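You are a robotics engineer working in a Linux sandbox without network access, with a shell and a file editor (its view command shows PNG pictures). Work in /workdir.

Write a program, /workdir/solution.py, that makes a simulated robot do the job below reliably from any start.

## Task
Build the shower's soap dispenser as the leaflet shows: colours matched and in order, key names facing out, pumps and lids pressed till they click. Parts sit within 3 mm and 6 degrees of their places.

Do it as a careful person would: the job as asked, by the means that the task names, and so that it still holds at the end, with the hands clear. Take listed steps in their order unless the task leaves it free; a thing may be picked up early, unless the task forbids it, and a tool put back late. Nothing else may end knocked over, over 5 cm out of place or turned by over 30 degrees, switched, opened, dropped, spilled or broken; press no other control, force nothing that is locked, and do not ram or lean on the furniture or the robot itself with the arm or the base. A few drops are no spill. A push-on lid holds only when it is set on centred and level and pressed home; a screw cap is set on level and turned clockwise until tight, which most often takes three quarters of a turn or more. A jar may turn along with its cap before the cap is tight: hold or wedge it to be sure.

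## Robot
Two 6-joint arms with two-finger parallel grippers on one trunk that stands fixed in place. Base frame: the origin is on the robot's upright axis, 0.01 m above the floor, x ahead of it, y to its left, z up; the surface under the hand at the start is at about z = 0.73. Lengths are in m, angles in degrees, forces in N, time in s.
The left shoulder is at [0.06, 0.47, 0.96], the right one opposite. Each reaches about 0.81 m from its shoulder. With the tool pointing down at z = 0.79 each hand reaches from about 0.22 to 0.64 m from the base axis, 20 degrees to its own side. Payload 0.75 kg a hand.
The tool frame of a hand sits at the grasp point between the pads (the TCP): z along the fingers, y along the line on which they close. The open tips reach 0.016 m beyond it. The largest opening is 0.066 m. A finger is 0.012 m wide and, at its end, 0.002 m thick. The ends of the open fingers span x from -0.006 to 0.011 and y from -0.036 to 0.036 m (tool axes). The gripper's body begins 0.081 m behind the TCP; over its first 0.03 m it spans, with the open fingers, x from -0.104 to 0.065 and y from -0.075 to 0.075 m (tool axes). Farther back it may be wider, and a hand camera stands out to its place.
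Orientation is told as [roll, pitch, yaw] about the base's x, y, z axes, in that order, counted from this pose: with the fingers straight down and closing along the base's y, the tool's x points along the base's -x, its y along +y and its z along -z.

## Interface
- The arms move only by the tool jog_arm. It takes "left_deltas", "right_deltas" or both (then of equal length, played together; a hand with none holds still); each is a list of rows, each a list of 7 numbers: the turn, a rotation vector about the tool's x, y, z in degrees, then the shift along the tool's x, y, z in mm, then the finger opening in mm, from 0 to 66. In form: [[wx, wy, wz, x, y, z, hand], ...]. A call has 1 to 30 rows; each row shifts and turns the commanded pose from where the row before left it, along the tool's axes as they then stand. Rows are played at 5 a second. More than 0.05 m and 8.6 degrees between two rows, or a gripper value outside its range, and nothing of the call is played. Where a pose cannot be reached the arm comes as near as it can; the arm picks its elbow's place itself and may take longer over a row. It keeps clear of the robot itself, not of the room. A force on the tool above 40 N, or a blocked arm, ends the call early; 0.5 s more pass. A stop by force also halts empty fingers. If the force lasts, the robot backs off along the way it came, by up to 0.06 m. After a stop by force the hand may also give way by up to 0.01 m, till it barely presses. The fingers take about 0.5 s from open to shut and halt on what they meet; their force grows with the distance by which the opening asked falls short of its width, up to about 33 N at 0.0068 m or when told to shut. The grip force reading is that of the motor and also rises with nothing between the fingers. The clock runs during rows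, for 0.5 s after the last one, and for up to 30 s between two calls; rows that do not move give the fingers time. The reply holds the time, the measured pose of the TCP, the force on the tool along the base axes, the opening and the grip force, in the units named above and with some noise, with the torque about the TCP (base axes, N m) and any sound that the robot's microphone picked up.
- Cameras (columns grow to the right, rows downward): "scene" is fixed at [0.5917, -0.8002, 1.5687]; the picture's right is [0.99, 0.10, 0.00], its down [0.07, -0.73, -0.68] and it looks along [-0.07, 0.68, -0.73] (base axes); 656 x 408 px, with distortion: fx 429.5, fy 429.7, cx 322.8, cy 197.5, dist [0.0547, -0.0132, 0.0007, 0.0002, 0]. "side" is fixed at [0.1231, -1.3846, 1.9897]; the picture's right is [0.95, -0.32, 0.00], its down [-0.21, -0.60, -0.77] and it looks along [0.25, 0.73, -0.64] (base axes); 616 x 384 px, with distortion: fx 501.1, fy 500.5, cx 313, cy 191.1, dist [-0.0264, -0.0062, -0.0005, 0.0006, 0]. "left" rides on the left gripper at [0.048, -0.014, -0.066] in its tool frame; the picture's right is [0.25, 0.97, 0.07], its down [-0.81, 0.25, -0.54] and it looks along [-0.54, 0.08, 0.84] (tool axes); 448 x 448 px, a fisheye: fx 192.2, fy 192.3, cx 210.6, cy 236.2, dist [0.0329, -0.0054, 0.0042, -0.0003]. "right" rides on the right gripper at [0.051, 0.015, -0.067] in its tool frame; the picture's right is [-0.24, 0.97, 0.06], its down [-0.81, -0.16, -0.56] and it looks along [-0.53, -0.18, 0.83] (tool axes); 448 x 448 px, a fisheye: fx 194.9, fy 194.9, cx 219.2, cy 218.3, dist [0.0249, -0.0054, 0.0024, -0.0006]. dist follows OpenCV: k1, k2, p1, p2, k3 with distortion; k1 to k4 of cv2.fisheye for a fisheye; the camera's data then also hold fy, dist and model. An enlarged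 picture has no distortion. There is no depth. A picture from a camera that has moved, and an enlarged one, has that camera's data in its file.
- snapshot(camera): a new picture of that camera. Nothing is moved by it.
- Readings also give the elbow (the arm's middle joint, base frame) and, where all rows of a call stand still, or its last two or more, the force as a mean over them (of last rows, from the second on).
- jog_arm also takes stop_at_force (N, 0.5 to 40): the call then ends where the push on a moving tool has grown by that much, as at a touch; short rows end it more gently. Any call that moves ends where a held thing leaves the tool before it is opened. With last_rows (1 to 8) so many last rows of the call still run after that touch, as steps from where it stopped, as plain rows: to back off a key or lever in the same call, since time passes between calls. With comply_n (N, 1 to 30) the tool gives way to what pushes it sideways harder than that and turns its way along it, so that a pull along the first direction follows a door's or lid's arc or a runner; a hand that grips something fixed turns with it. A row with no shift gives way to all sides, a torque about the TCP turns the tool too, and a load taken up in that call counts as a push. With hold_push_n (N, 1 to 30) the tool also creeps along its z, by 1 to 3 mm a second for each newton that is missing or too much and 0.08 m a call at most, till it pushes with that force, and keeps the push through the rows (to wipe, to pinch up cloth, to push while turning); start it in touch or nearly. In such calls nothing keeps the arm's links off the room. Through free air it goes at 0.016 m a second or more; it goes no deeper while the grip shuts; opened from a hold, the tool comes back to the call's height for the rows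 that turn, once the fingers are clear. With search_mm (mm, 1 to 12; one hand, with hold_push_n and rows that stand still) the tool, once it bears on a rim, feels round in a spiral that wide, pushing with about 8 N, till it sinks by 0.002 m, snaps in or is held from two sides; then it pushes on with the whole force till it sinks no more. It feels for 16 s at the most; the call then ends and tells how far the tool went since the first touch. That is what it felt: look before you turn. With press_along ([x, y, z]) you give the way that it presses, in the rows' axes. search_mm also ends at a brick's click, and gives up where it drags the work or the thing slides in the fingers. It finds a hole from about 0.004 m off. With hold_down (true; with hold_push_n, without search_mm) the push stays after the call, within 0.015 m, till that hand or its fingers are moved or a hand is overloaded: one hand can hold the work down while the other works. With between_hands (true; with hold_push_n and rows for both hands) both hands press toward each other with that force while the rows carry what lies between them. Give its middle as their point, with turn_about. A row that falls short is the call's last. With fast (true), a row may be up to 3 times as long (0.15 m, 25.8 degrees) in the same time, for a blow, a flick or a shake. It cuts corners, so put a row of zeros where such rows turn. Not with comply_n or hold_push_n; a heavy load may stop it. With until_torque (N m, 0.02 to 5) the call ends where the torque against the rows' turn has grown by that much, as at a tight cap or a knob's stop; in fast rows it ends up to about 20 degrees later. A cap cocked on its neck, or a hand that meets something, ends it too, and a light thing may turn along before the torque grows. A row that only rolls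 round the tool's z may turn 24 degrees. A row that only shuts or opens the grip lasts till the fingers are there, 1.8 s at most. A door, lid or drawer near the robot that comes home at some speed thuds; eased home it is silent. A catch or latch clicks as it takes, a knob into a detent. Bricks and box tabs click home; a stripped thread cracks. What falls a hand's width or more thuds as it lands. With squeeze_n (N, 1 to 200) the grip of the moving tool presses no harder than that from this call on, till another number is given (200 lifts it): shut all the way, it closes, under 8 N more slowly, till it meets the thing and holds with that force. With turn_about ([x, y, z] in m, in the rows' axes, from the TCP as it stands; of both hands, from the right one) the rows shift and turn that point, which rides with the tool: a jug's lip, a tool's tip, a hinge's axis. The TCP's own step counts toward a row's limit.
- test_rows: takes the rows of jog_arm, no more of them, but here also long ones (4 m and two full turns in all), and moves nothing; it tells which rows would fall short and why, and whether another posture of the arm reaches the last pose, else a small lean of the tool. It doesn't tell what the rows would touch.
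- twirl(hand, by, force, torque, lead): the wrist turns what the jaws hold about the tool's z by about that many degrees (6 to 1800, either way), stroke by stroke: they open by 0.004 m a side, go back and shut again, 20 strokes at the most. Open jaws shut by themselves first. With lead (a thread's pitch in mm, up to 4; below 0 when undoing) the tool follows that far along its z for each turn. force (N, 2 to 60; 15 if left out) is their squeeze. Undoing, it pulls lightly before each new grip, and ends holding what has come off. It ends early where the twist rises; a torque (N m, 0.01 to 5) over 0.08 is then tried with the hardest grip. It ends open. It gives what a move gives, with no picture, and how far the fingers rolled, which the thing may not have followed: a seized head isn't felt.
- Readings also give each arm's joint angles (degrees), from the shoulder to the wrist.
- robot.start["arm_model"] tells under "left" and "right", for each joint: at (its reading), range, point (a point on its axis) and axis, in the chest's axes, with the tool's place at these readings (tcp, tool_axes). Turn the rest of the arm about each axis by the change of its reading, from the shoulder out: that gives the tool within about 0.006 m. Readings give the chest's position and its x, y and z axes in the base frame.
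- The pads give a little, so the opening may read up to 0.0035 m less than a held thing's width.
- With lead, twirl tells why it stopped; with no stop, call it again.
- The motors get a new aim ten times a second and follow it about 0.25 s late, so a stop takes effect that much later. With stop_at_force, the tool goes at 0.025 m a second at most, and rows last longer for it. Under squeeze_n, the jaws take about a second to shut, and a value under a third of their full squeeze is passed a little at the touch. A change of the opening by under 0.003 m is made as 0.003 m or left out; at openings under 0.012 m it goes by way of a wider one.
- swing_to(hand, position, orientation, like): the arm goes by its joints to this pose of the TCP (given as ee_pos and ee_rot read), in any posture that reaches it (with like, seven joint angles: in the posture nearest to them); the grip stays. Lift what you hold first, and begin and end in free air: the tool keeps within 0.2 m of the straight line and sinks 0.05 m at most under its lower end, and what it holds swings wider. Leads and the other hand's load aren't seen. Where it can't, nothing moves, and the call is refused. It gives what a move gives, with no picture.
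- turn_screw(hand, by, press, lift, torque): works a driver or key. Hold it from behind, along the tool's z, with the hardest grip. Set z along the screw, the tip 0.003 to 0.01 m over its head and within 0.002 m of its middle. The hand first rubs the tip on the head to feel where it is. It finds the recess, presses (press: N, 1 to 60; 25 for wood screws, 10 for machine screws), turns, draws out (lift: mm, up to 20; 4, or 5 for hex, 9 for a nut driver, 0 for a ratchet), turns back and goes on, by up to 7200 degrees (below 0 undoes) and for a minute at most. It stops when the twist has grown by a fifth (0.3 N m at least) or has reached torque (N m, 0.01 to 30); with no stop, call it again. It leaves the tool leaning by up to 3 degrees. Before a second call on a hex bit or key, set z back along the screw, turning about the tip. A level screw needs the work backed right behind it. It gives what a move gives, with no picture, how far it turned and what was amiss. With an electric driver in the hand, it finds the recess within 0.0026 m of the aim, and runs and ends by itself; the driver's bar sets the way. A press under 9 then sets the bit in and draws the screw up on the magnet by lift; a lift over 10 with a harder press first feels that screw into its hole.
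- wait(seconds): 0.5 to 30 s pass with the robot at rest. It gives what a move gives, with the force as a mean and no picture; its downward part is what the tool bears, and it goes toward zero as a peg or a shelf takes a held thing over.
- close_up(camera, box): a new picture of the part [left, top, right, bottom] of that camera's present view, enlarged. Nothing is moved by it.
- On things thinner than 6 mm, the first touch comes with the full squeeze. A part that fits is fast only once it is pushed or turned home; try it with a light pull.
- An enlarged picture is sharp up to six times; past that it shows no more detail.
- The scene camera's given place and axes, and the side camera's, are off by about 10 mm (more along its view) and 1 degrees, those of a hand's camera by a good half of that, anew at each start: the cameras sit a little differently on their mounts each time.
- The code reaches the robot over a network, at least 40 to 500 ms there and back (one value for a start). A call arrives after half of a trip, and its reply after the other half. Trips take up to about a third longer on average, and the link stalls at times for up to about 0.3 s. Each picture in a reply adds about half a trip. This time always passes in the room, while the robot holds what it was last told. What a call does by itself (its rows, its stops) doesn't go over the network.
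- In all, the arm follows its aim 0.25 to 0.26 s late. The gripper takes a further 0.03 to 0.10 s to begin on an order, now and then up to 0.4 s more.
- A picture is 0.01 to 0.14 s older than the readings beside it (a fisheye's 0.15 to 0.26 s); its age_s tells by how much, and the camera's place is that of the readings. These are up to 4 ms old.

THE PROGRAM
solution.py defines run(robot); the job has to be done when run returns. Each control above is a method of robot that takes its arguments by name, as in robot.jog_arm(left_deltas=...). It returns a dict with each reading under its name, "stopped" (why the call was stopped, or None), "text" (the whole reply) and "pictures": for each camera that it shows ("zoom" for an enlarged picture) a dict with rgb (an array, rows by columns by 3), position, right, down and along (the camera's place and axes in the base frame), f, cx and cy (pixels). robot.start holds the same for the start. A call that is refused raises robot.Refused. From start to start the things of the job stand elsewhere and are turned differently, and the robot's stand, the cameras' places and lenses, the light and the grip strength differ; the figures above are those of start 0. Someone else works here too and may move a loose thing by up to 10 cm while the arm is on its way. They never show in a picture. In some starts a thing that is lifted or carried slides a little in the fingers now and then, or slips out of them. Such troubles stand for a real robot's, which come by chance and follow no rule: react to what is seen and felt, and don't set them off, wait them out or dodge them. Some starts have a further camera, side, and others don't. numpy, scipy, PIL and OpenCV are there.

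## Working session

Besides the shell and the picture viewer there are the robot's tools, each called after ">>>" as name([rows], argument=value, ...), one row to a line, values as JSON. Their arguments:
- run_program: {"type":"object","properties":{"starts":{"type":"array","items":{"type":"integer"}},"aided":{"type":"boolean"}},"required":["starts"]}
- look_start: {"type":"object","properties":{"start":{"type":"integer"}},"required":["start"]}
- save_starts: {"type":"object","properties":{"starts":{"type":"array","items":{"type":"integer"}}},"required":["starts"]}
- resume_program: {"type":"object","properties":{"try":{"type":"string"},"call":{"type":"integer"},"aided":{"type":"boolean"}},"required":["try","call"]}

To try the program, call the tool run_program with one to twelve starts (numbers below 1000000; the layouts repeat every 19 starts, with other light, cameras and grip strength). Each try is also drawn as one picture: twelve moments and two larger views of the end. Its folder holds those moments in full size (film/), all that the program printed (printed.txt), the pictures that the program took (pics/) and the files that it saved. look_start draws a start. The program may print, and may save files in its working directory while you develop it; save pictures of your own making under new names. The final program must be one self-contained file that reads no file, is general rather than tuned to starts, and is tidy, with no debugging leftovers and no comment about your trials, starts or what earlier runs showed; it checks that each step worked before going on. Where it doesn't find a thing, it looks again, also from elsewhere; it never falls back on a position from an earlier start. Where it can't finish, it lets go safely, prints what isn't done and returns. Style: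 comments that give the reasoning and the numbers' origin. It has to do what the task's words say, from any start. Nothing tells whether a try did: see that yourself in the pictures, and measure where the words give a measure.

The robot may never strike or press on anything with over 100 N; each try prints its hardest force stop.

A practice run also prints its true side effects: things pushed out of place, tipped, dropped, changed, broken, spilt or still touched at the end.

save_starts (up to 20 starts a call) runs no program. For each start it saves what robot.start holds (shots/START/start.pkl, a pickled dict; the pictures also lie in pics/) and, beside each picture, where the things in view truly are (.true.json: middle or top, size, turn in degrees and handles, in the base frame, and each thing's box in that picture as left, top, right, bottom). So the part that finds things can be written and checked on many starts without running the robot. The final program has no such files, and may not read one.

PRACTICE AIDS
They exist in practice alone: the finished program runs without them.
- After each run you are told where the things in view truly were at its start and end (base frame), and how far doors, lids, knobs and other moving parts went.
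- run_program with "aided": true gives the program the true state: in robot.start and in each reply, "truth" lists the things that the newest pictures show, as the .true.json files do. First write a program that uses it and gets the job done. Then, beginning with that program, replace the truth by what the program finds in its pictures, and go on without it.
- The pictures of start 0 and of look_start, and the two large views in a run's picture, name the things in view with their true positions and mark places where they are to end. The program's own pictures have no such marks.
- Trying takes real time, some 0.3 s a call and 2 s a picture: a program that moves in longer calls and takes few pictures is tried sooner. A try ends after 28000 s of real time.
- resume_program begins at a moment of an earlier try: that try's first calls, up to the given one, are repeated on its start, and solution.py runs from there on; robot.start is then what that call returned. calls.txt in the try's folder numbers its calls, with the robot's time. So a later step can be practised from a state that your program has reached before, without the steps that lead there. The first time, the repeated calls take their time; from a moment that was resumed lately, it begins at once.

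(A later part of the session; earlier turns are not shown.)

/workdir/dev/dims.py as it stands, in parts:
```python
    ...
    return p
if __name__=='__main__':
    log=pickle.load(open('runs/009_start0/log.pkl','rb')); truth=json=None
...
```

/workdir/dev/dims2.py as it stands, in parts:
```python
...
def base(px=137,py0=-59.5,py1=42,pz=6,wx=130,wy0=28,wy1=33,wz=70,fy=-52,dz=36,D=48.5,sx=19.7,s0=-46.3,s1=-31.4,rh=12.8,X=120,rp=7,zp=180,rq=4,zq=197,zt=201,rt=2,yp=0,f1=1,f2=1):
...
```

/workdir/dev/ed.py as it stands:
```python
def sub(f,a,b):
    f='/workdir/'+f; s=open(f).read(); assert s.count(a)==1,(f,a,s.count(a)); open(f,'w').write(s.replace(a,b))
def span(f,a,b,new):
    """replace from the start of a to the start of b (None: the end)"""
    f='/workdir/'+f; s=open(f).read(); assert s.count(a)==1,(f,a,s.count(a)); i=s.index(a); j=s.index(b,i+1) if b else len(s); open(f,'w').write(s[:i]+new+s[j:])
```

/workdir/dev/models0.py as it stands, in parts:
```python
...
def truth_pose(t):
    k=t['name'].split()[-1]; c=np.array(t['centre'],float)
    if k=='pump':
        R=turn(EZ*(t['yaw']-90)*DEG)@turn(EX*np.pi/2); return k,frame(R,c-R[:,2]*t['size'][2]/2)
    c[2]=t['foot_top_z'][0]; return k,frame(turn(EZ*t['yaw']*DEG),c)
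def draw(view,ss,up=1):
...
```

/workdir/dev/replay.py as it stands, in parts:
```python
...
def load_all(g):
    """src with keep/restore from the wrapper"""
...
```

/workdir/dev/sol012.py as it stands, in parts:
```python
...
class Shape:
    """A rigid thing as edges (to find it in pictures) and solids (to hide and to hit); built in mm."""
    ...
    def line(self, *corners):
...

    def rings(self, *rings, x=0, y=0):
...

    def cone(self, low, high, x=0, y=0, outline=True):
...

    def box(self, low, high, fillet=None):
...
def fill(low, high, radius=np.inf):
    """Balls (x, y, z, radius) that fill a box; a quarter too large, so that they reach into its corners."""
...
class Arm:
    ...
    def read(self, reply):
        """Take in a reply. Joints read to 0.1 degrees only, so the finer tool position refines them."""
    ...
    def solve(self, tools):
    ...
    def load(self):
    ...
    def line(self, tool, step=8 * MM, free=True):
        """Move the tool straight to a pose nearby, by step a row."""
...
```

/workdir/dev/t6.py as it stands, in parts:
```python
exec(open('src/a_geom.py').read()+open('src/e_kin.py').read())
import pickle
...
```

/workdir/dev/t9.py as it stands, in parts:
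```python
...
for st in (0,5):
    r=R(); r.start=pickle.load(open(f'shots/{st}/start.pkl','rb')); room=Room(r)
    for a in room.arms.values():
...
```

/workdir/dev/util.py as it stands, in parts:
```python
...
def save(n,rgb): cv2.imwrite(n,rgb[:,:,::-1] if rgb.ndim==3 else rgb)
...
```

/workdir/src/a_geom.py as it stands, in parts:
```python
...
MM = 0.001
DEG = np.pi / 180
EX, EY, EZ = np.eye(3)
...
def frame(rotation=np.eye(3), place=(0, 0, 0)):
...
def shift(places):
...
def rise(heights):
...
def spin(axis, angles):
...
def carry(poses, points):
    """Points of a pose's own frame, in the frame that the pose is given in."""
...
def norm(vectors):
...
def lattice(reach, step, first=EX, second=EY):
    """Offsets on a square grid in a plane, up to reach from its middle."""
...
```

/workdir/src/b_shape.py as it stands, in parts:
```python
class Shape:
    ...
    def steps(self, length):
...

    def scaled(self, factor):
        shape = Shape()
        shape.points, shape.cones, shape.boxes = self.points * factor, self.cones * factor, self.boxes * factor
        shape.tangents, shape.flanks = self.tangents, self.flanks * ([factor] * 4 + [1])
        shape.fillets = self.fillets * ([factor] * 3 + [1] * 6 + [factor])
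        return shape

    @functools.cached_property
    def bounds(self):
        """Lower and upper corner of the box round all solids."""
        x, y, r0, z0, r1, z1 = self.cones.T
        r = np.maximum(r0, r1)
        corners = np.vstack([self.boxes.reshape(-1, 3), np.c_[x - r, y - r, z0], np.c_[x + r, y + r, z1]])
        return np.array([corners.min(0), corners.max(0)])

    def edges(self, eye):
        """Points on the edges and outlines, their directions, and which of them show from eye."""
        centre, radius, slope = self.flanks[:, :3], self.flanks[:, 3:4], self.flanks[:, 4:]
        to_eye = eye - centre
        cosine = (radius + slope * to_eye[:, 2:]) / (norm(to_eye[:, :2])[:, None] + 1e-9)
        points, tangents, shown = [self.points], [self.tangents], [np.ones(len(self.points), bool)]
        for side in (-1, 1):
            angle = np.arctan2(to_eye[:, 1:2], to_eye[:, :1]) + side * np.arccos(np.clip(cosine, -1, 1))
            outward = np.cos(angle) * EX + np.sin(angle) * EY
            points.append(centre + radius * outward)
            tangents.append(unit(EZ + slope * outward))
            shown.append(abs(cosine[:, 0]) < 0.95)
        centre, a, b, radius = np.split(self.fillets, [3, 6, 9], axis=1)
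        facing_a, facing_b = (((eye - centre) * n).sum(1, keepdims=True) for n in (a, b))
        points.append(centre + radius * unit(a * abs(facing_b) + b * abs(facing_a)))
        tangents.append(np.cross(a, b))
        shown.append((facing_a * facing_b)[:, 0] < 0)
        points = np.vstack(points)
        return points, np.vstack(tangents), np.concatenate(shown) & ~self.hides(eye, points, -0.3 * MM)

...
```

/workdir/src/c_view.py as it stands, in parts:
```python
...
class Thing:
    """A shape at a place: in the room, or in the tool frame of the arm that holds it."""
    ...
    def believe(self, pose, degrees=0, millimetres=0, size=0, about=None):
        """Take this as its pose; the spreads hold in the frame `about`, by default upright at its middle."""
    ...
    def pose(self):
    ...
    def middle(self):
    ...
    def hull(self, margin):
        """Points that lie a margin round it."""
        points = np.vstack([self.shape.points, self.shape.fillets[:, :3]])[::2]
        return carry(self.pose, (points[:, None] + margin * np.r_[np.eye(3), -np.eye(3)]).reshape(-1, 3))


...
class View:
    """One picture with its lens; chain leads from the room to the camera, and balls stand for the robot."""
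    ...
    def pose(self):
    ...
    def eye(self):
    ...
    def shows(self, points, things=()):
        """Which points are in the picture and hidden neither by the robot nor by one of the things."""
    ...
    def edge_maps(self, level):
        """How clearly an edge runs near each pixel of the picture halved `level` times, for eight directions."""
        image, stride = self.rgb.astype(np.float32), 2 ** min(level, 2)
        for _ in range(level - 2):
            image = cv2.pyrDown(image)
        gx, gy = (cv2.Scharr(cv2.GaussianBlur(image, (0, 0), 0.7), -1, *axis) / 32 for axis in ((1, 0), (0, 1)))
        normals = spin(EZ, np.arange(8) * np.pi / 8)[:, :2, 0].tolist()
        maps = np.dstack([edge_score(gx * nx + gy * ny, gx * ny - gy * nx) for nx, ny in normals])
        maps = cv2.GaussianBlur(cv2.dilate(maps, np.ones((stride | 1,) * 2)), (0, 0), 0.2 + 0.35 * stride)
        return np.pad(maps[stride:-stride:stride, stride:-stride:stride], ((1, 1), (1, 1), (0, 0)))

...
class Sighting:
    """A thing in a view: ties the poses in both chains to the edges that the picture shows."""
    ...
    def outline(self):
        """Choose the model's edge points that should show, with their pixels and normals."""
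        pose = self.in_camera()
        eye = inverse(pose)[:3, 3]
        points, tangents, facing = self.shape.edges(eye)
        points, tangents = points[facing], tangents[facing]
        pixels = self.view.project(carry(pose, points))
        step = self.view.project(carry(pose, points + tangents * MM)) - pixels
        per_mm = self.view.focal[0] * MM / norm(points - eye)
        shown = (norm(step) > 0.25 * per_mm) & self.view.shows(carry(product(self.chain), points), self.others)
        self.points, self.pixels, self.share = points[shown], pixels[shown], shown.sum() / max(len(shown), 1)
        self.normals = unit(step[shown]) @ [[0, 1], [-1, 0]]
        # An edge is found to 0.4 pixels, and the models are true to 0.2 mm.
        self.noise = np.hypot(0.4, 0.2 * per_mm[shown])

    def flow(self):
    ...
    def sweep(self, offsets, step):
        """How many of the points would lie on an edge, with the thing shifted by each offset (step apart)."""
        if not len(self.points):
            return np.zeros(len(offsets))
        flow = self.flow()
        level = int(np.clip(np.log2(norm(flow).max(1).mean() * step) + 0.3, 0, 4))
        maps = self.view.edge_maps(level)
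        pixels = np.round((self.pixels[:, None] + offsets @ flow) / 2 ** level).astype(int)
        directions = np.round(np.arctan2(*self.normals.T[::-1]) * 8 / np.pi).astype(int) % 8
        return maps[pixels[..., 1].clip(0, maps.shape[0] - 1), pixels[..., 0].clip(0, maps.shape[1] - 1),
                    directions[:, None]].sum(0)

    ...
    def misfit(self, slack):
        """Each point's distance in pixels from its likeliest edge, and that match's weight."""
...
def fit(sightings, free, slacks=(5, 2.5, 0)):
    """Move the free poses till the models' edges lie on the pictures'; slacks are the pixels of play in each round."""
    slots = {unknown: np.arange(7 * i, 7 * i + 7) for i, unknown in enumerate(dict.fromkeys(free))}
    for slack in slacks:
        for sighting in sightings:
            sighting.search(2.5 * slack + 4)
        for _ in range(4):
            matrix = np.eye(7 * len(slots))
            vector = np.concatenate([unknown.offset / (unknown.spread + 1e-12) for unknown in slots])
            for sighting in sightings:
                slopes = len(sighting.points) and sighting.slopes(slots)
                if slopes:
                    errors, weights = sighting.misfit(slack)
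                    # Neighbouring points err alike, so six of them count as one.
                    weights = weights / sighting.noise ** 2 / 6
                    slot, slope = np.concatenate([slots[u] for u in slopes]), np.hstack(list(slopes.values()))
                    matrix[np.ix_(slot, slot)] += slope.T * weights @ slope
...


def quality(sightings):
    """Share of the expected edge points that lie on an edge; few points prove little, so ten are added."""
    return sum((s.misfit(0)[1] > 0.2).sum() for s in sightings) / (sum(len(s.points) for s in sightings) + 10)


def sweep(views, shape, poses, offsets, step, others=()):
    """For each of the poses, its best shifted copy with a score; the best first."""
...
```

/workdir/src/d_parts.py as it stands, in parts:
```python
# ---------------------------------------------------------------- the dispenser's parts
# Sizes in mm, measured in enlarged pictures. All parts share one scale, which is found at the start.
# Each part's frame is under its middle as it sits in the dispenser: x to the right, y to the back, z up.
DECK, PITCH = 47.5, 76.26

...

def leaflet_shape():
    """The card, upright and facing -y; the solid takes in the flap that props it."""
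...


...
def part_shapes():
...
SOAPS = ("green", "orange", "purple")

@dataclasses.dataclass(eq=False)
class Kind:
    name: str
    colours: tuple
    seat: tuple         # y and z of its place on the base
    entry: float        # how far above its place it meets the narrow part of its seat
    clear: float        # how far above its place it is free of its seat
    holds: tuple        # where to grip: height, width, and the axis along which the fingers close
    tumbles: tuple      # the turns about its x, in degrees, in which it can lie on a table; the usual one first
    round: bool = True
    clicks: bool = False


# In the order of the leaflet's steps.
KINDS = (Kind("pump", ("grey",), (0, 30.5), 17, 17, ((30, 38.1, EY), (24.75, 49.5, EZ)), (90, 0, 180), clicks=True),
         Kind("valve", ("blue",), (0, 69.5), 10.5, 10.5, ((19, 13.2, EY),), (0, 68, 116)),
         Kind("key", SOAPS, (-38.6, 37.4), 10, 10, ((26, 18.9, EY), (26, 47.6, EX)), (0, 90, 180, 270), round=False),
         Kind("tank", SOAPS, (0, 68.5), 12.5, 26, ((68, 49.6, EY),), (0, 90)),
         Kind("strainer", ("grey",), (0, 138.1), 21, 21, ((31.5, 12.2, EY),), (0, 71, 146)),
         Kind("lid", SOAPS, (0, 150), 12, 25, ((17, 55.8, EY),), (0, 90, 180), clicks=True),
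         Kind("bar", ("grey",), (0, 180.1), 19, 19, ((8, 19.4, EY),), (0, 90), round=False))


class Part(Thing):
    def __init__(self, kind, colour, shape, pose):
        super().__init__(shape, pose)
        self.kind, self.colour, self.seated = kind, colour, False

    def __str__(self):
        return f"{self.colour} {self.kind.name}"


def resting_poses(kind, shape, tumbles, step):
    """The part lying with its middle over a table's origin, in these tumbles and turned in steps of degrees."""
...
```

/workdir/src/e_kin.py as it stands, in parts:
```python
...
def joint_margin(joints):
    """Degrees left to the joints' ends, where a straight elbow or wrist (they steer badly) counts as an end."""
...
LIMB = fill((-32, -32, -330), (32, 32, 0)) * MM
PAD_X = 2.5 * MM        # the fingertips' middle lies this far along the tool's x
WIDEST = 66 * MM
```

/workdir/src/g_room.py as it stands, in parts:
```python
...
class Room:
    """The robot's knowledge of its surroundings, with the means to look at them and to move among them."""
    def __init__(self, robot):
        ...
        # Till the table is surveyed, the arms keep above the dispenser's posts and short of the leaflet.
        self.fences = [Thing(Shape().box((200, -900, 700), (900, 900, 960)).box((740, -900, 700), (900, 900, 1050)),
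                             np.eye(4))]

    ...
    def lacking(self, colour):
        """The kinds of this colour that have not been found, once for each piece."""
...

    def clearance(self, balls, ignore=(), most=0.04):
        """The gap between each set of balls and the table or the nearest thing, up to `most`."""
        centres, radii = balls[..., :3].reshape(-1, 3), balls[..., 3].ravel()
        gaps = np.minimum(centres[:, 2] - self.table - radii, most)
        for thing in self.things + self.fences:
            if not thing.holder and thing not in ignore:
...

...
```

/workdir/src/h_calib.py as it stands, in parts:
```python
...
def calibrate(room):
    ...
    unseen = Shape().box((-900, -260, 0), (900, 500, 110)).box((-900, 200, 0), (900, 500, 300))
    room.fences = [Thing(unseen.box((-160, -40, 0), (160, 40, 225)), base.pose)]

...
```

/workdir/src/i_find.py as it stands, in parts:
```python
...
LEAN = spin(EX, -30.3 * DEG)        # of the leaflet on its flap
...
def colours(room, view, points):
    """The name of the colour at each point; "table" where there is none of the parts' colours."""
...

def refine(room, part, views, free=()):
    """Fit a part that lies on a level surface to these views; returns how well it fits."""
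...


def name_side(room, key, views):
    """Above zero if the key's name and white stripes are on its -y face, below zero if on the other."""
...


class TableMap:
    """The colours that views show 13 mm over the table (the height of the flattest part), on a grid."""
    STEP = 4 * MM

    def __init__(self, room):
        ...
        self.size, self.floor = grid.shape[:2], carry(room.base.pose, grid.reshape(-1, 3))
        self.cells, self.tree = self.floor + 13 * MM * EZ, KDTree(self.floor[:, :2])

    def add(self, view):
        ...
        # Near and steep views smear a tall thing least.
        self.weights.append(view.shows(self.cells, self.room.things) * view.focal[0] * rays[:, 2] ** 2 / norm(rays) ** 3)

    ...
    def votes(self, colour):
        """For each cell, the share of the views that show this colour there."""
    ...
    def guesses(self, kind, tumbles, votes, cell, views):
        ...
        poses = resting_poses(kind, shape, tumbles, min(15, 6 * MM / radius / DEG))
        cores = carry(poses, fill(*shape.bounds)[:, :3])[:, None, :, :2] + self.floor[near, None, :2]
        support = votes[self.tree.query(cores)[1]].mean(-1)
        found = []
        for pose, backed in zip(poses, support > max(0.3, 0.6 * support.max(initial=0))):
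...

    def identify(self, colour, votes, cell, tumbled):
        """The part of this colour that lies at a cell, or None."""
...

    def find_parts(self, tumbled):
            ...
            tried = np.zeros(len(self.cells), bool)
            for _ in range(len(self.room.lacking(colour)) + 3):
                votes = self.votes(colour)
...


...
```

```bash
cd /workdir && cat > /tmp/e.py <<'E'
exec(open('dev/ed.py').read())
span('src/d_parts.py','DECK, PITCH','def leaflet_shape','''DECK, PITCH = 49.6, 76.26


def base_shape():
    shape = Shape(5).box((-138, -59.1, 0), (138, 43, 5.7), 1.9).box((-128.8, 28.5, 5.7), (128.8, 34.2, 69), 1.9)
    shape.box((-128.8, -51.9, 35.2), (128.8, 28.5, DECK)).box((-128.8, -33, 5.7), (128.8, 28.5, 37))
    shape.line((-128.8, 28.5, DECK), (-128.8, -51.9, DECK), (128.8, -51.9, DECK), (128.8, 28.5, DECK))
    shape.line((-128.8, -51.9, 35.2), (128.8, -51.9, 35.2))
    for x in (-PITCH, 0, PITCH):
        slot = [(x - 19.3, -46.3, DECK), (x + 19.3, -46.3, DECK), (x + 19.3, -30.9, DECK), (x - 19.3, -30.9, DECK)]
        shape.rings((12.5, DECK), x=x).line(*slot, slot[0])
    for x in (-120.1, 120.1):
        shape.cone((6.5, DECK), (6.5, 182.2), x=x).cone((3.75, 182.2), (3.75, 198.3), x=x)
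        shape.cone((3.75, 198.3), (2.3, 201.3), x=x).rings((6.5, 182.2), (2.3, 201.3), x=x)
    return shape


''')
for a,b in (('30.5','32.6'),('69.5','71.6'),('37.4','39.5'),('68.5','70.6'),('138.1','140.2'),('150','152'),('180.1','182.2')): sub('src/d_parts.py',', %s), '%a,', %s), '%b)
sub('src/c_view.py','''        self.noise = np.hypot(0.4, 0.2 * per_mm[shown])
''','''        self.noise, self.detail = np.hypot(0.4, 0.2 * per_mm[shown]), (per_mm[shown] / 2).clip(0, 1)
''')
span('src/c_view.py','def quality','def sweep(views','''def quality(sightings):
    """Share of the expected edge points that lie on an edge. Coarse views count less; few points prove little."""
    return sum((s.misfit(0)[1] > 0.2) @ s.detail for s in sightings) / (sum(s.detail.sum() for s in sightings) + 10)


''')
sub('src/g_room.py','''        self.fences = [Thing(Shape().box((200, -900, 700), (900, 900, 960)).box((740, -900, 700), (900, 900, 1050)),
                             np.eye(4))]''','''        self.fence = Thing(Shape().box((200, -900, 700), (900, 900, 960)).box((740, -900, 700), (900, 900, 1050)),
                           np.eye(4))''')
sub('src/g_room.py','self.things + self.fences:','self.things + [self.fence]:')
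sub('src/h_calib.py','room.fences = [Thing(unseen.box((-160, -40, 0), (160, 40, 225)), base.pose)]','room.fence = Thing(unseen.box((-160, -40, 0), (160, 40, 225)), base.pose)')
span('src/i_find.py','def refine','def name_side','''def agreement(room, part, views):
    """How well these views show a part where it is thought to be; each view may be a millimetre or two off."""
    others = [thing for thing in room.things if thing is not part]
    copies = [Thing(part.shape, part.pose, 0, 1) for _ in views]
    sightings = [Sighting(view, copy, others) for view, copy in zip(views, copies)]
    fit(sightings, [copy.place for copy in copies], (2, 0))
    return quality(sightings)


def refine(room, part, views):
    """Fit a part that lies on the table to these views; returns how well it fits."""
    part.believe(part.pose, (0.5, 0.5, 0 if part.kind.round and abs(part.pose[2, 2]) > 0.99 else 8), (4, 4, 1))
    fit(room.sightings(views, [part]), [part.place])
    overlaps = room.clearance(np.pad(part.hull(0.0), ((0, 0), (0, 1))), (part, room.fence)) < -4 * MM
    return 0.0 if overlaps else agreement(room, part, views)


''')
sub('src/i_find.py','''        self.weights.append(view.shows(self.cells, self.room.things) * view.focal[0] * rays[:, 2] ** 2 / norm(rays) ** 3)''','''        shown = view.shows(self.cells - rays * self.HEIGHT / rays[:, 2:], self.room.things)
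        self.weights.append(shown * view.focal[0] * rays[:, 2] ** 2 / norm(rays) ** 3)''')
sub('src/i_find.py','''    """The colours that views show 13 mm over the table (the height of the flattest part), on a grid."""
    STEP = 4 * MM''','''    """The colours that views show on a grid over the table, at the height of the flattest part."""
    STEP, HEIGHT = 4 * MM, 13 * MM''')
sub('src/i_find.py','self.floor + 13 * MM * EZ','self.floor + self.HEIGHT * EZ')
span('src/i_find.py','        cores = carry(poses','        found = []','''        cores = carry(poses, fill(*shape.bounds)[:, :3])[:, None, :, :2]
        support = np.array([votes[self.tree.query(core + self.floor[near, None, :2])[1]].mean(-1) for core in cores])
''')
sub('src/i_find.py','len(self.room.lacking(colour)) + 3','len(self.room.lacking(colour)) + 6')
sub('src/c_view.py','''        return np.pad(maps[stride:-stride:stride, stride:-stride:stride], ((1, 1), (1, 1), (0, 0)))''','''        return np.pad(np.uint8(255 * maps[stride:-stride:stride, stride:-stride:stride]), ((1, 1), (1, 1), (0, 0)))''')
sub('src/c_view.py','''                    directions[:, None]].sum(0)''','''                    directions[:, None]].sum(0) / 255''')
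sub('src/c_view.py','''    for slack in slacks:
''','''    for slack in slacks if slots else ():
''')
E
python3 /tmp/e.py; (python3 dev/t14.py 014_start{0,3,8} &  python3 dev/t14.py 014_start{10,11,16}; wait) | grep -v base;  (python3 dev/t16.py 0 3 8 >/tmp/o1 & python3 dev/t16.py 10 11 16 >/tmp/o2; wait; cat /tmp/o1 /tmp/o2) | grep -v pale | grep -v 'identify [gopb][ruel][earu][enp]' | sed 's/identify//; s/[(),'"'"']//g' | cut -c1-150
```

```text
014_start10 86 0.9947194774353892 0.733406135655108
014_start11 88 1.011001229919648 0.7370581907012121
014_start16 89 1.021116843160808 0.7394796826628426
014_start0 89 0.9954640778807974 0.7289952091139874
014_start3 87 1.0034721339275188 0.7435109264076352
014_start8 88 1.041007124685974 0.7398913355906226
== 014_start3
leaflet 0.95 [green orange purple] [0.278 0.26  0.001] [ 0.003 -0.003  0.005  0.001  0.     0.002  0.003]
 grey 0.99 [ 0.581 -0.169  0.744] [scene side] [0.67 pump 48 0.44 pump -127 0.37 pump -132 0.0 strainer 0 0.0 pump 49]
 grey 0.99 [0.444 0.571 0.744] [side scene] [0.45 pump -161 0.45 pump -162 0.27 pump -46 0.24 strainer 0 0.0 bar 92 0.0 bar 91]
 grey 0.99 [0.538 0.26  0.744] [side left] [0.34 pump 121 0.33 pump 120 0.29 pump -58 0.29 pump -60 0.28 strainer 0 0.23 pump 169]
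 grey 0.87 [0.357 0.485 0.744] [scene side] [0.78 strainer 0 0.41 pump -8 0.4 pump 86 0.39 pump 69 0.38 pump 60 0.38 pump -112]
 grey 0.99 [0.373 0.592 0.744] [side scene] [0.76 strainer 0 0.4 pump -110 0.4 pump -145 0.39 pump -116 0.39 pump -132 0.38 pump 162]
 grey 0.86 [0.588 0.396 0.744] [left scene] [0.78 strainer 0 0.39 pump 102 0.39 pump 99 0.38 pump 101 0.38 pump -108 0.37 pump -82]
 grey 0.99 [0.283 0.258 0.744] [side scene] [0.74 bar 115 0.73 bar 115 0.22 pump -55 0.21 pump -56 0.19 pump -50 0.17 pump 97]
 grey 0.72 [0.562 0.279 0.744] [left side] [0.61 pump 123 0.6 pump 122 0.46 pump -56 0.45 pump -56]
 grey 0.88 [0.153 0.638 0.744] [side scene] [0.24 pump 96 0.18 pump 80 0.17 pump 86 0.13 pump 168 0.06 pump 145]
 grey 0.91 [0.416 0.183 0.744] [left right] [0.0 pump 175 0.0 pump 24 0.0 pump 10 0.0 pump 4 0.0 pump -2]
 grey 0.45 [0.486 0.339 0.744] [left side] [0.0 pump 82 0.0 pump -55 0.0 pump -58 0.0 pump -71 0.0 pump -91]
 grey 0.46 [0.449 0.601 0.744] [side right] [0.41 pump -161 0.23 pump -92 0.23 pump -102]
 grey 0.44 [0.571 0.626 0.744] [left scene] [0.26 pump 127 0.25 pump -61 0.21 pump 141 0.21 pump -20 0.2 pump -36]
found 18 cpu 3 32 527
[soap pump grey strainer] 0.00038729488190311634
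== 014_start8
leaflet 0.93 [green orange purple] [0.239 0.253 0.003] [ 0.    -0.005  0.014 -0.001  0.001  0.003 -0.005]
 grey 0.99 [0.361 0.247 0.74 ] [left scene] [0.81 bar 94 0.8 bar 94 0.35 bar 102 0.34 pump 91 0.33 pump 94 0.23 strainer 0]
 grey 0.99 [ 0.688 -0.433  0.74 ] [scene right] [0.47 pump 91 0.46 pump 91 0.41 pump -88 0.4 pump -88 0.32 strainer 0]
 grey 0.99 [ 0.534 -0.545  0.74 ] [scene right] [0.49 pump 102 0.39 pump -78 0.33 strainer 0]
 grey 0.95 [ 0.676 -0.075  0.74 ] [scene side] [0.73 pump -109 0.72 pump -109 0.39 pump 64 0.38 pump 68 0.23 strainer 0]
 grey 0.99 [ 0.702 -0.21   0.74 ] [scene right] [0.77 strainer 0 0.31 pump -52 0.31 pump -80 0.31 pump -92 0.29 pump 120 0.29 pump 94]
 grey 0.99 [ 0.629 -0.164  0.74 ] [scene right] [0.76 strainer 0 0.42 pump 179 0.42 pump -64 0.4 pump -62 0.38 pump -73 0.37 pump -23]
 grey 0.99 [0.37  0.363 0.74 ] [left right] [0.77 strainer 0 0.37 pump -62 0.37 pump -83 0.36 pump -78 0.35 pump 86 0.35 pump -107]
 grey 0.81 [ 0.72  -0.436  0.74 ] [scene side] [0.76 pump 91 0.39 pump -91 0.38 pump -89]
 grey 0.78 [0.657 0.183 0.74 ] [left side] [0.25 pump 100 0.24 pump 102 0.23 pump 94 0.23 pump 88 0.18 pump -103]
 grey 0.64 [ 0.506 -0.555  0.74 ] [right scene] [0.49 pump 102 0.39 pump -78]
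 grey 0.19 [ 0.415 -0.086  0.74 ] [right scene] [0.13 pump -4 0.11 pump -35 0.1 pump 171 0.1 pump -16 0.09 pump -26]
 grey 0.22 [ 0.509 -0.367  0.74 ] [scene right] [0.14 pump 3 0.13 pump -10 0.11 pump -1 0.1 pump 109 0.09 pump -106]
 grey 0.24 [ 0.561 -0.56   0.74 ] [scene right] [0.49 pump 102 0.39 pump -78]
found 18 cpu 3 25 607
[soap pump blue valve] 0.000666944513829211
== 014_start0
leaflet 0.96 [green orange purple] [0.199 0.26  0.003] [ 0.002 -0.006  0.024  0.001  0.003  0.004  0.004]
 grey 0.99 [ 0.582 -0.184  0.729] [scene right] [0.73 pump -115 0.45 pump 65 0.45 bar 108 0.44 bar 108 0.41 pump 59 0.41 bar 109]
 grey 0.99 [0.463 0.236 0.729] [left right] [0.77 pump 148 0.76 pump 148 0.45 pump -31 0.44 pump -32 0.21 strainer 0 0.2 bar 114]
 grey 0.99 [ 0.674 -0.14   0.729] [scene right] [0.74 pump 66 0.46 pump 60 0.41 pump -107 0.22 strainer 0 0.18 bar 112 0.17 bar 118]
 grey 0.99 [ 0.67  -0.059  0.729] [scene side] [0.83 strainer 0]
 grey 0.99 [0.525 0.301 0.729] [left scene] [0.8 strainer 0 0.29 bar 95 0.24 bar 98 0.22 bar 99 0.2 bar 100 0.17 bar 111]
 grey 0.98 [ 0.762 -0.423  0.729] [scene side] [0.78 strainer 0 0.25 bar 98 0.24 bar 98]
 grey 0.99 [ 0.432 -0.032  0.729] [scene right] [0.76 bar 107]
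found 19 cpu 3 24 621
[] 0.00011436223804238421
== 014_start10
leaflet 0.91 [green orange purple] [0.198 0.214 0.003] [ 0.001 -0.003  0.006 -0.001  0.     0.004  0.003]
 grey 0.99 [0.61  0.128 0.733] [side scene] [0.79 pump 168 0.79 pump 167 0.56 pump -13 0.54 pump -14 0.27 strainer 0 0.16 bar 65]
 grey 0.99 [ 0.348 -0.018  0.733] [side right] [0.72 pump 38 0.58 pump 40 0.56 pump 41 0.44 pump 49 0.43 pump -142 0.25 strainer 0]
 grey 0.99 [ 0.463 -0.09   0.733] [side right] [0.68 pump -146 0.66 pump -146 0.53 pump -146 0.43 pump 34 0.4 pump 32 0.29 strainer 0]
 grey 0.99 [0.489 0.015 0.733] [side right] [0.7 strainer 0 0.2 bar 139 0.0 bar 141 0.0 bar 137]
 grey 0.99 [0.647 0.261 0.733] [scene left] [0.84 strainer 0]
 grey 0.99 [0.344 0.192 0.733] [left scene] [0.77 bar 83 0.76 bar 83 0.37 bar 91 0.0 strainer 0]
 grey 0.75 [0.356 0.437 0.733] [scene left] [0.77 strainer 0]
found 18 cpu 3 21 527
[orange soap tank purple key] 0.000846919429929797
== 014_start11
leaflet 0.93 [green orange purple] [0.267 0.251 0.001] [ 0.005 -0.004 -0.021 -0.004 -0.004  0.002 -0.002]
 grey 0.99 [0.346 0.112 0.737] [left scene] [0.75 pump -58 0.74 pump -58 0.44 pump 121 0.4 pump 125 0.39 pump 119 0.26 strainer 0]
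 grey 0.99 [0.59  0.612 0.737] [left side] [0.67 pump -144 0.37 pump 32 0.33 pump 29 0.21 strainer 0]
 grey 0.98 [0.373 0.757 0.737] [side scene] [0.7 pump 6 0.69 pump 6 0.47 pump -170 0.45 pump -171 0.21 strainer 0]
 grey 0.96 [0.347 0.2   0.737] [left side] [0.78 strainer 0]
 grey 0.99 [0.578 0.343 0.737] [left side] [0.73 bar 103 0.23 strainer 0]
 grey 0.72 [ 0.354 -0.284  0.737] [right scene] [0.79 strainer 0]
 grey 0.99 [0.452 0.543 0.737] [left side] [0.8 strainer 0]
found 19 cpu 2 19 594
[] 0.0005086200078409375
== 014_start16
leaflet 0.96 [green orange purple] [0.297 0.22  0.002] [-0.    -0.003 -0.002 -0.001 -0.001  0.002 -0.006]
 grey 0.99 [ 0.372 -0.285  0.739] [right scene] [0.51 pump 5 0.37 pump -174 0.26 strainer 0 0.19 bar 34 0.17 bar 36 0.16 bar 44]
 grey 0.98 [ 0.221 -0.401  0.739] [scene] [0.44 pump 143 0.44 pump 142 0.43 pump 142 0.33 pump -37 0.28 strainer 0 0.28 pump -26]
 grey 0.99 [0.554 0.063 0.739] [scene side] [0.41 pump 172 0.27 strainer 0 0.0 pump 177 0.0 pump -95 0.0 pump -98 0.0 bar 126]
 grey 0.96 [ 0.626 -0.049  0.739] [scene side] [0.73 strainer 0 0.43 pump 126 0.43 pump 116 0.41 pump -67 0.4 pump 146 0.0 bar 121]
 grey 0.99 [ 0.556 -0.135  0.739] [right scene] [0.75 strainer 0 0.43 pump -74 0.42 pump 113 0.42 pump 101 0.4 pump 96 0.4 pump -81]
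 grey 0.97 [0.48  0.615 0.739] [left side] [0.71 strainer 0 0.48 pump 5 0.47 pump 6 0.46 pump 108 0.44 pump 101 0.43 pump -46]
 grey 0.99 [0.315 0.095 0.739] [left side] [0.83 bar 67 0.82 bar 67 0.34 pump -117 0.33 pump -117 0.32 pump 57 0.0 pump 59]
 grey 0.71 [0.549 0.093 0.739] [scene side] [0.41 pump 172 0.0 pump -84 0.0 pump -85 0.0 pump -95 0.0 pump -98]
 grey 0.71 [ 0.203 -0.425  0.739] [scene] [0.49 pump 145 0.48 pump 142 0.36 pump -36 0.35 pump -36 0.25 pump -17]
 grey 0.67 [ 0.161 -0.395  0.739] [scene] [0.33 pump -172 0.24 pump 35 0.24 pump 27 0.23 pump -143]
 grey 0.51 [ 0.144 -0.465  0.739] [] [0.16 pump 140 0.13 pump 152 0.1 pump 59 0.08 pump 61 0.08 pump -9]
 grey 0.55 [ 0.367 -0.255  0.739] [right scene] [0.51 pump 5 0.37 pump -174]
 grey 0.49 [0.536 0.038 0.739] [scene side] [0.41 pump 172 0.33 pump -173 0.0 pump -83 0.0 pump -95]
found 16 cpu 3 32 604
[soap pump purple key soap pump green lid] 0.00018912991321863581
```

```bash
cd /workdir && cat > /tmp/e.py <<'E'
exec(open('dev/ed.py').read())
span('src/d_parts.py','@dataclasses.dataclass(eq=False)\nclass Kind','class Part','''@dataclasses.dataclass(eq=False)
class Kind:
    name: str
    colours: tuple
    on: str             # what carries it
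    seat: tuple         # y and z of its place on the base
    entry: float        # how far above its place it meets the narrow part of its seat
    clear: float        # how far above its place it is free of its seat
    holds: list         # where to grip: height, width, axis of closing, and how far short of the fingertips
    tumbles: tuple      # the turns about its x, in degrees, in which it can lie on a table; the usual one first
    repeats: int = 10   # the turn about its z, in degrees, that leaves it the same
    clicks: bool = False

    @property
    def round(self):
        return self.repeats < 180


# In the order of the leaflet's steps.
KINDS = (
    Kind("pump", ("grey",), "base", (0, 32.6), 17, 17, [(29, 38.1, EY, 8), (24.75, 49.5, EZ, 13)], (90, 0, 180),
         clicks=True),
    Kind("valve", ("blue",), "pump", (0, 71.6), 10.5, 10.5, [(19.3, 13.2, EY, 4)], (0, 66, 118)),
    Kind("key", SOAPS, "base", (-38.6, 39.5), 10, 10, [(26, 18.9, EY, 11), (26, 47.6, EX, 11)], (0, 90, 180, 270), 360),
    Kind("tank", SOAPS, "pump", (0, 70.6), 11.5, 26, [(68, 49.6, EY, 14)], (0, 90)),
    Kind("strainer", ("grey",), "tank", (0, 140.2), 10, 21, [(31.7, 12.2, EY, 4)], (0, 71, 146)),
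    Kind("lid", SOAPS, "tank", (0, 152), 12, 25, [(17, 55.8, EY, 12)], (0, 90, 180), clicks=True),
    Kind("bar", ("grey",), "base", (0, 182.2), 19, 19, [(9, 19.4, EY, 4)], (0, 90), 180))


''')
E
python3 /tmp/e.py
cat > src/j_plan.py <<'E'


# ---------------------------------------------------------------- choosing grips and stopovers

SPARE = 10 * MM         # the fingers open this much wider than the part
HOVER = 45 * MM         # the hand comes down and leaves straight over this height


@dataclasses.dataclass
class Move:
    """One pick and place."""
    arm: Arm
    grasp: np.ndarray   # the tool's pose in the part's frame
    width: float
    goal: np.ndarray    # the part's pose afterwards


def grasps(room, kind):
    """Tool poses in a part's frame, from all round each hold's axis, and the widths that they grip."""
    poses, widths = [], []
    for height, width, axis, bite in kind.holds:
        approach = EX if axis[2] else -EZ
        for sign in (1,) if kind.round and not axis[2] else (1, -1):
            upright = frame(np.column_stack([np.cross(sign * axis, approach), sign * axis, approach]))
            tilts = spin(EY, np.arange(0, 1 if axis[2] else 360, 10) * DEG)
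            poses.extend(rise(height * room.scale * MM) @ upright @ tilts @ shift(bite * MM * EZ - TIP))
            widths += [width * room.scale * MM] * len(tilts)
    return np.array(poses), np.array(widths)


def stances(room, arm, part, pose, grips, widths, rough=False):
    """For each grip on a part at this pose, the cost of the best way to stand the arm and that tool pose.

    A rough answer leaves out what the hand would meet, and so is never too high.
    """
    tools = pose @ spin(EZ, np.arange(0, 360, part.kind.repeats) * DEG) @ grips[:, None]
    costs = np.full(tools.shape[:2], np.inf)
    # The fingers have to close nearly level to come down on both sides of the part.
    able = (abs(tools[..., 2, 1]) < 0.2) & (tools[..., 2, 2] < 3 * (tools[..., 2, 3] - room.table) - 0.2)
    joints = arm.solve(rise([[0], [HOVER]]) @ tools[able])
    margin = joint_margin(joints).min(0)
    # Best are joints far from their ends, a wrist that is little twisted and a hand that points down.
    awkward = (1 - margin / 20).clip(0) ** 2 + 0.1 * norm(joints[0][:, [3, 5]]) ** 2 + 1 + tools[able][:, 2, 2]
    costs[able] = np.where(margin > 0, awkward + 3 * abs(tools[able][:, 2, 1]), np.inf)
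    for width in () if rough else set(widths):
        able = np.isfinite(costs) & (widths == width)[:, None]
        joints = arm.solve(rise([[0], [HOVER / 2], [HOVER]]) @ tools[able])
        balls = np.hstack(arm.balls(joints, min(width + SPARE, WIDEST)))
        # The fingertips are steered by sight; the bulky rest of the hand is known less well.
        tips, rest = (room.clearance(balls[:, chosen], [part], 0.012) for chosen in
                      ((balls[:1, :, 3] < 5 * MM).any(0), (balls[:1, :, 3] >= 5 * MM).any(0)))
        tight = 2 * (1 - tips / (4 * MM)).clip(0) ** 2 + 3 * (1 - rest / (12 * MM)) ** 2
        costs[able] += np.where(np.minimum(tips, rest - MM) > 0, tight, np.inf)
    best = np.arange(len(grips)), costs.argmin(1)
    return costs[best], tools[best]


def stopovers(room, part):
    """Poses in which the part could be set down on free spots of the table, as it lies now or upright."""
    spots = carry(room.base.pose, room.random.uniform((-0.5, -0.14, 0), (0.5, 0.2, 0), (400, 3)))
    reach = max(part.radius + 15 * MM, 45 * MM)
    spots = spots[room.clearance(np.pad(spots + 15 * MM * EZ, ((0, 0), (0, 1)))[:, None], [part], reach, False) >= reach]
    spots = spots[:120]
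    lying = shift(-np.r_[part.middle[:2], room.table]) @ part.pose
    rests = np.array([np.eye(4), rise(-carry(lying, part.shape.rim)[:, 2].min()) @ lying])
    return shift(spots) @ spin(EZ, room.random.uniform(0, 2 * np.pi, len(spots))) @ rests[np.arange(len(spots)) % 2]


def plan(room, part, goal):
    """The cost and the first move of the easiest way to bring a part to a pose, by stopovers if need be."""
    arms, (grips, widths) = list(room.arms.values()), grasps(room, part.kind)

    def rate(pose, rough=False):
        return np.concatenate([stances(room, arm, part, pose, grips, widths, rough)[0] for arm in arms])

    poses, exact = [part.pose, goal], {0, 1}
    costs = [rate(pose) for pose in poses]
    if min(costs[0] + costs[1]) > 5:
        poses.extend(stopovers(room, part))
        costs += [rate(pose, True) for pose in poses[2:]]
    costs = np.array(costs)
    links = np.array([(row + costs).min(1) for row in costs])
    while True:
        totals, after = dijkstra(links + 2, indices=1, return_predecessors=True)
        if after[0] < 0:
            return np.inf, None
        way = [after[0]]
        while way[-1] != 1:
            way.append(after[way[-1]])
        if exact.issuperset(way):
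            side, grip = divmod((costs[0] + costs[way[0]]).argmin(), len(grips))
            print("plan", part, round(totals[0], 1), "moves", len(way), arms[side].side, "grip", grip, costs[[0, way[0]], side * len(grips) + grip].round(1))  #DEV
            return totals[0], Move(arms[side], grips[grip], widths[grip], poses[way[0]])
        for node in set(way) - exact:
            costs[node] = rate(poses[node])
            links[node] = links[:, node] = (costs[node] + costs).min(1)
            exact.add(node)


def seat_of(room, kind, station):
    """The pose in which a part belongs at a station: -1 is the left one, 1 the right one."""
    return room.base.pose @ shift(np.array([station * PITCH, *kind.seat]) * room.scale * MM)
E
cat > /tmp/e.py <<'E'
exec(open('dev/ed.py').read())
sub('src/e_kin.py',"PAD_X = 2.5 * MM        # the fingertips' middle lies this far along the tool's x","TIP = np.array([2.5, 0, 16]) * MM       # the middle between the fingertips")
sub('src/g_room.py','def clearance(self, balls, ignore=(), most=0.04):','def clearance(self, balls, ignore=(), most=0.04, table=True):')
sub('src/g_room.py','gaps = np.minimum(centres[:, 2] - self.table - radii, most)','gaps = np.minimum(centres[:, 2] - table * self.table - radii, most)')
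sub('src/b_shape.py','''    def edges(self, eye):''','''    @functools.cached_property
    def rim(self):
        """Points on all its edges."""
        centre, a, b, radius = np.split(self.fillets, [3, 6, 9], axis=1)
        return np.vstack([self.points, centre + radius * a, centre + radius * b])

    def edges(self, eye):''')
sub('src/c_view.py','''        points = np.vstack([self.shape.points, self.shape.fillets[:, :3]])[::2]
        return carry(self.pose, (points[:, None] +''','''        return carry(self.pose, (self.shape.rim[::2, None] +''')
E
python3 /tmp/e.py
cat > dev/t18.py <<'E'
# planner on all layouts from the truth
from replay import *
import time,json
load_all(globals())
class R:
    def snapshot(s,camera): return s.start
    def close_up(s,camera,box): return dict(pictures=dict(zoom=s.start['pictures'][camera]))
def layout(st):
    r=R(); r.start=pickle.load(open(f'shots/{st}/start.pkl','rb')); room=Room(r)
    T={(t['name'],*t['centre']):t for f in glob.glob(f'shots/{st}/pics/*.true.json') for t in json.load(open(f))['things']}.values()
    bar=next(t for t in T if 'bar' in t['name']); room.scale=bar['size'][0]/.266; room.table=bar['foot_top_z'][0]
    f=f'/tmp/base{st}.npy'
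    if not os.path.exists(f):
        v=View(r.start['pictures']['scene']); sh=base_shape().scaled(room.scale); spots=lattice(.5,.1)+[.5,0,room.table]; spots=spots[abs(spots[:,0]-.5)<.15]
        B=[]
        for _,p in sweep([v],sh,(shift(spots)[:,None]@spin(EZ,np.arange(-130,-49,5)*DEG)).reshape(-1,4,4),lattice(.072,.005),.005)[:4]:
            b=Thing(sh,p,(0,0,5),(20,20,0)); s=Sighting(v,b); fit([s],[b.place]); B.append((quality([s]),b.pose))
        np.save(f,max(B,key=lambda x:x[0])[1])
    room.base=Thing(base_shape().scaled(room.scale),np.load(f)); room.shapes={n:s.scaled(room.scale) for n,s in part_shapes().items()}
    room.leaflet=Thing(leaflet_shape(),room.base.pose@shift([.24,.24,0])@LEAN); room.fence=Thing(Shape().box((-800,-900,0),(-660,600,900)),room.base.pose)
    for t in T:
        k=next(k for k in KINDS if k.name==t['name'].split()[-1]); sh=room.shapes[k.name]
        room.parts.append(Part(k,t['name'].split()[0] if len(k.colours)>1 else k.colours[0],sh,shift([*t['centre'][:2],room.table])@spin(EZ,(t['yaw']-90*(k.name=='pump'))*DEG)@resting_poses(k,sh,k.tumbles[:1],360)[0]))
    return room
if __name__=='__main__':
  import builtins
  for st in map(int,sys.argv[1:]):
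    room=layout(st); t=time.process_time(); o=[]
    print=lambda *a: o.append(f'{a[1].kind.name[:2]}{a[5][0].upper()}{a[7]}:{a[2]}'+('x%d'%a[4] if a[4]>1 else ''))
    for k in KINDS:
        for i,p in enumerate([p for p in room.parts if p.kind is k]):
            s=seat_of(room,k,0 if k.name=='bar' else SOAPS.index(p.colour)-1 if p.colour in SOAPS else i-1)
            c,m=plan(room,p,s)
            if not m: o.append('NONE:'+str(p))
            p.believe(s)
    builtins.print(st,'%.0fs'%(time.process_time()-t),*o)
E
(python3 dev/t18.py {0..9} >/tmp/o1 2>&1 & python3 dev/t18.py {10..18} >/tmp/o2 2>&1; wait; cat /tmp/o1 /tmp/o2)
```

```text
0 2s puL31:4.5 NONE:grey pump vaR32:4.0 NONE:blue valve vaR32:3.4 NONE:green key keR142:3.2 keR142:2.9 taL31:4.5 taL34:2.7 taL32:5.1 NONE:grey strainer stL33:2.6 stR32:3.1 liL35:2.2 NONE:grey bar
1 2s puL6:6.3 puL29:6.6 vaL35:2.6 vaL0:2.1 vaL1:2.8 keL142:4.3 keL108:2.3 keL73:3.1 taL1:2.1 taL35:2.1 taL0:2.0 stL0:2.0 stL0:2.0 stL0:2.0 liL35:2.3 baL0:2.2
2 2s puL37:6.1x2 puR5:4.8 vaR32:4.6 vaR33:3.0 vaR33:2.8 keR67:9.9x3 keR105:6.6x2 keR142:2.5 taL0:2.0 taL35:2.0 taL34:2.5 stL31:7.2 stR33:2.8 stL33:2.4 liR31:4.5 NONE:grey bar
3 2s puR36:7.2x2 puL6:5.3 vaL1:2.1 vaR35:4.2x2 vaL34:2.2 keR32:6.3x2 keL109:2.4 keR33:5.7x2 taL0:2.0 taL0:2.0 taL0:2.0 stL0:2.0 stL1:2.2 stL0:2.0 liL33:3.1 baL0:2.1
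4 2s puL6:5.3 puR30:5.3 vaR34:4.8x2 vaL35:2.1 vaL33:2.4 keL69:5.8x2 keR2:6.4x2 NONE:purple key taL0:2.0 taL35:2.1 NONE:purple tank stL32:3.8 stR31:3.9 stR32:3.0 liL0:2.2 baL34:2.8
5 1s puL31:4.7 puR30:5.6 vaR33:2.9 vaR35:2.4 vaL32:3.5 keL141:2.7 keR72:3.0 keR75:3.1 taL33:3.4 taR32:2.9 taL0:6.2x2 stL34:2.3 stR32:4.2 stR33:2.6 liR33:3.1 baR34:2.7
6 1s puR29:6.0 puR30:6.4 vaL4:3.8 vaR35:2.5 vaL31:4.0 keR75:3.4 keR143:3.1 keR142:2.8 taL34:2.7 taL32:5.5 taR31:4.0 stL33:2.8 stR34:2.3 stL31:4.5 liR33:3.3 baR33:3.3
7 2s puL13:8.1x2 puL31:4.6 vaL1:2.2 vaR0:4.2x2 vaL3:2.5 keL142:2.8 keL110:3.7 keR71:5.0x2 taL0:2.0 taL0:2.0 taL33:2.8 stR34:4.2x2 stL0:2.0 stL1:2.4 liL32:3.7 baL0:2.2
8 2s NONE:grey pump puR30:5.1 vaL33:3.2 vaR34:2.7 vaR2:2.8 keR0:7.8x3 keR142:3.7 keL141:10.7x4 NONE:green tank taL6:4.9 taL33:5.2x2 stR31:3.6 stL32:3.3 stR32:3.0 liL33:3.1 NONE:grey bar
9 1s NONE:grey pump puR31:4.1 vaR32:3.9 vaL33:3.1 vaR4:2.8 keL74:2.8 keR74:3.9 keR142:2.7 taL33:3.4 taR33:3.4 taL34:6.3x2 stR31:3.7 stR33:2.4 stL32:3.6 liL34:2.5 baR68:4.9
10 2s puL5:4.5 puL36:7.6x2 vaL33:3.8 vaL35:2.2 vaL34:2.2 keL33:5.7x2 keL73:3.7 keL142:2.9 taL35:2.2 taL0:2.0 taL0:2.0 stL34:2.3 stL0:2.0 stL35:2.7 liL0:2.1 baL1:2.2
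11 2s puL4:4.3 puL5:5.2 vaL34:2.9 vaL0:2.0 vaL33:3.0 keL142:2.8 keL108:2.3 keL140:4.3 taL34:2.4 taL0:2.0 taL35:2.1 stL0:2.0 stR35:4.2x2 stL0:2.0 liL1:2.2 baL35:2.5
12 2s puR27:6.9x2 puL31:5.0 vaL33:3.8 vaL33:3.4 vaR35:4.7x2 keL142:3.4 keL108:2.3 keL142:3.2 taL35:2.1 taL0:2.0 taL35:2.1 stL0:2.1 stL35:2.1 stL33:2.3 liL34:3.2 baL0:2.2
13 2s puL5:4.2 puL24:10.1x2 vaL1:2.2 vaL34:2.7 vaR34:4.3x2 keL3:6.1x2 keR73:4.6x2 keL73:2.8 taL35:2.2 taL0:2.0 taL0:2.0 stR35:4.2x2 stL34:2.2 stL35:2.0 liL33:3.1 baL1:2.2
14 2s NONE:grey pump puL6:6.4 vaR33:4.9x2 vaL0:2.0 vaL33:5.4 keL109:4.6x2 keL72:2.8 keL142:2.5 taL0:2.1 taL0:2.0 taL35:2.1 stR35:4.2x2 stR34:4.2x2 stL33:2.4 liL33:3.5 baL31:7.2
15 2s puL5:4.6 puR36:7.2x2 vaL34:3.0 vaL35:2.2 vaL35:2.4 keL142:2.3 keL142:3.5 keR106:6.0x2 taL0:2.1 taL35:2.1 taL0:2.0 stL33:2.5 stL35:2.0 stL35:2.0 NONE:green lid baL0:2.2
16 2s NONE:grey pump puR30:4.5 vaR33:3.2 vaR34:2.5 vaR34:2.5 NONE:green key NONE:orange key NONE:purple key NONE:green tank NONE:orange tank NONE:purple tank stR32:3.0 NONE:grey strainer stR34:2.2 liR33:3.2 baR68:4.4
17 2s NONE:grey pump NONE:grey pump vaR34:2.8 vaR34:3.0 NONE:blue valve NONE:green key keR143:2.7 keR142:2.9 NONE:green tank NONE:orange tank NONE:purple tank NONE:grey strainer stR33:2.5 NONE:grey strainer liR33:3.0 NONE:grey bar
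18 2s puR30:8.7x2 NONE:grey pump vaL33:3.4 vaL1:2.4 vaL32:3.3 keR71:4.8x2 keL72:2.9 NONE:purple key taL35:2.2 taL0:2.0 taL35:4.3 stL34:2.2 stL32:3.3 stR31:4.4 liL1:2.5 baL0:2.2
```

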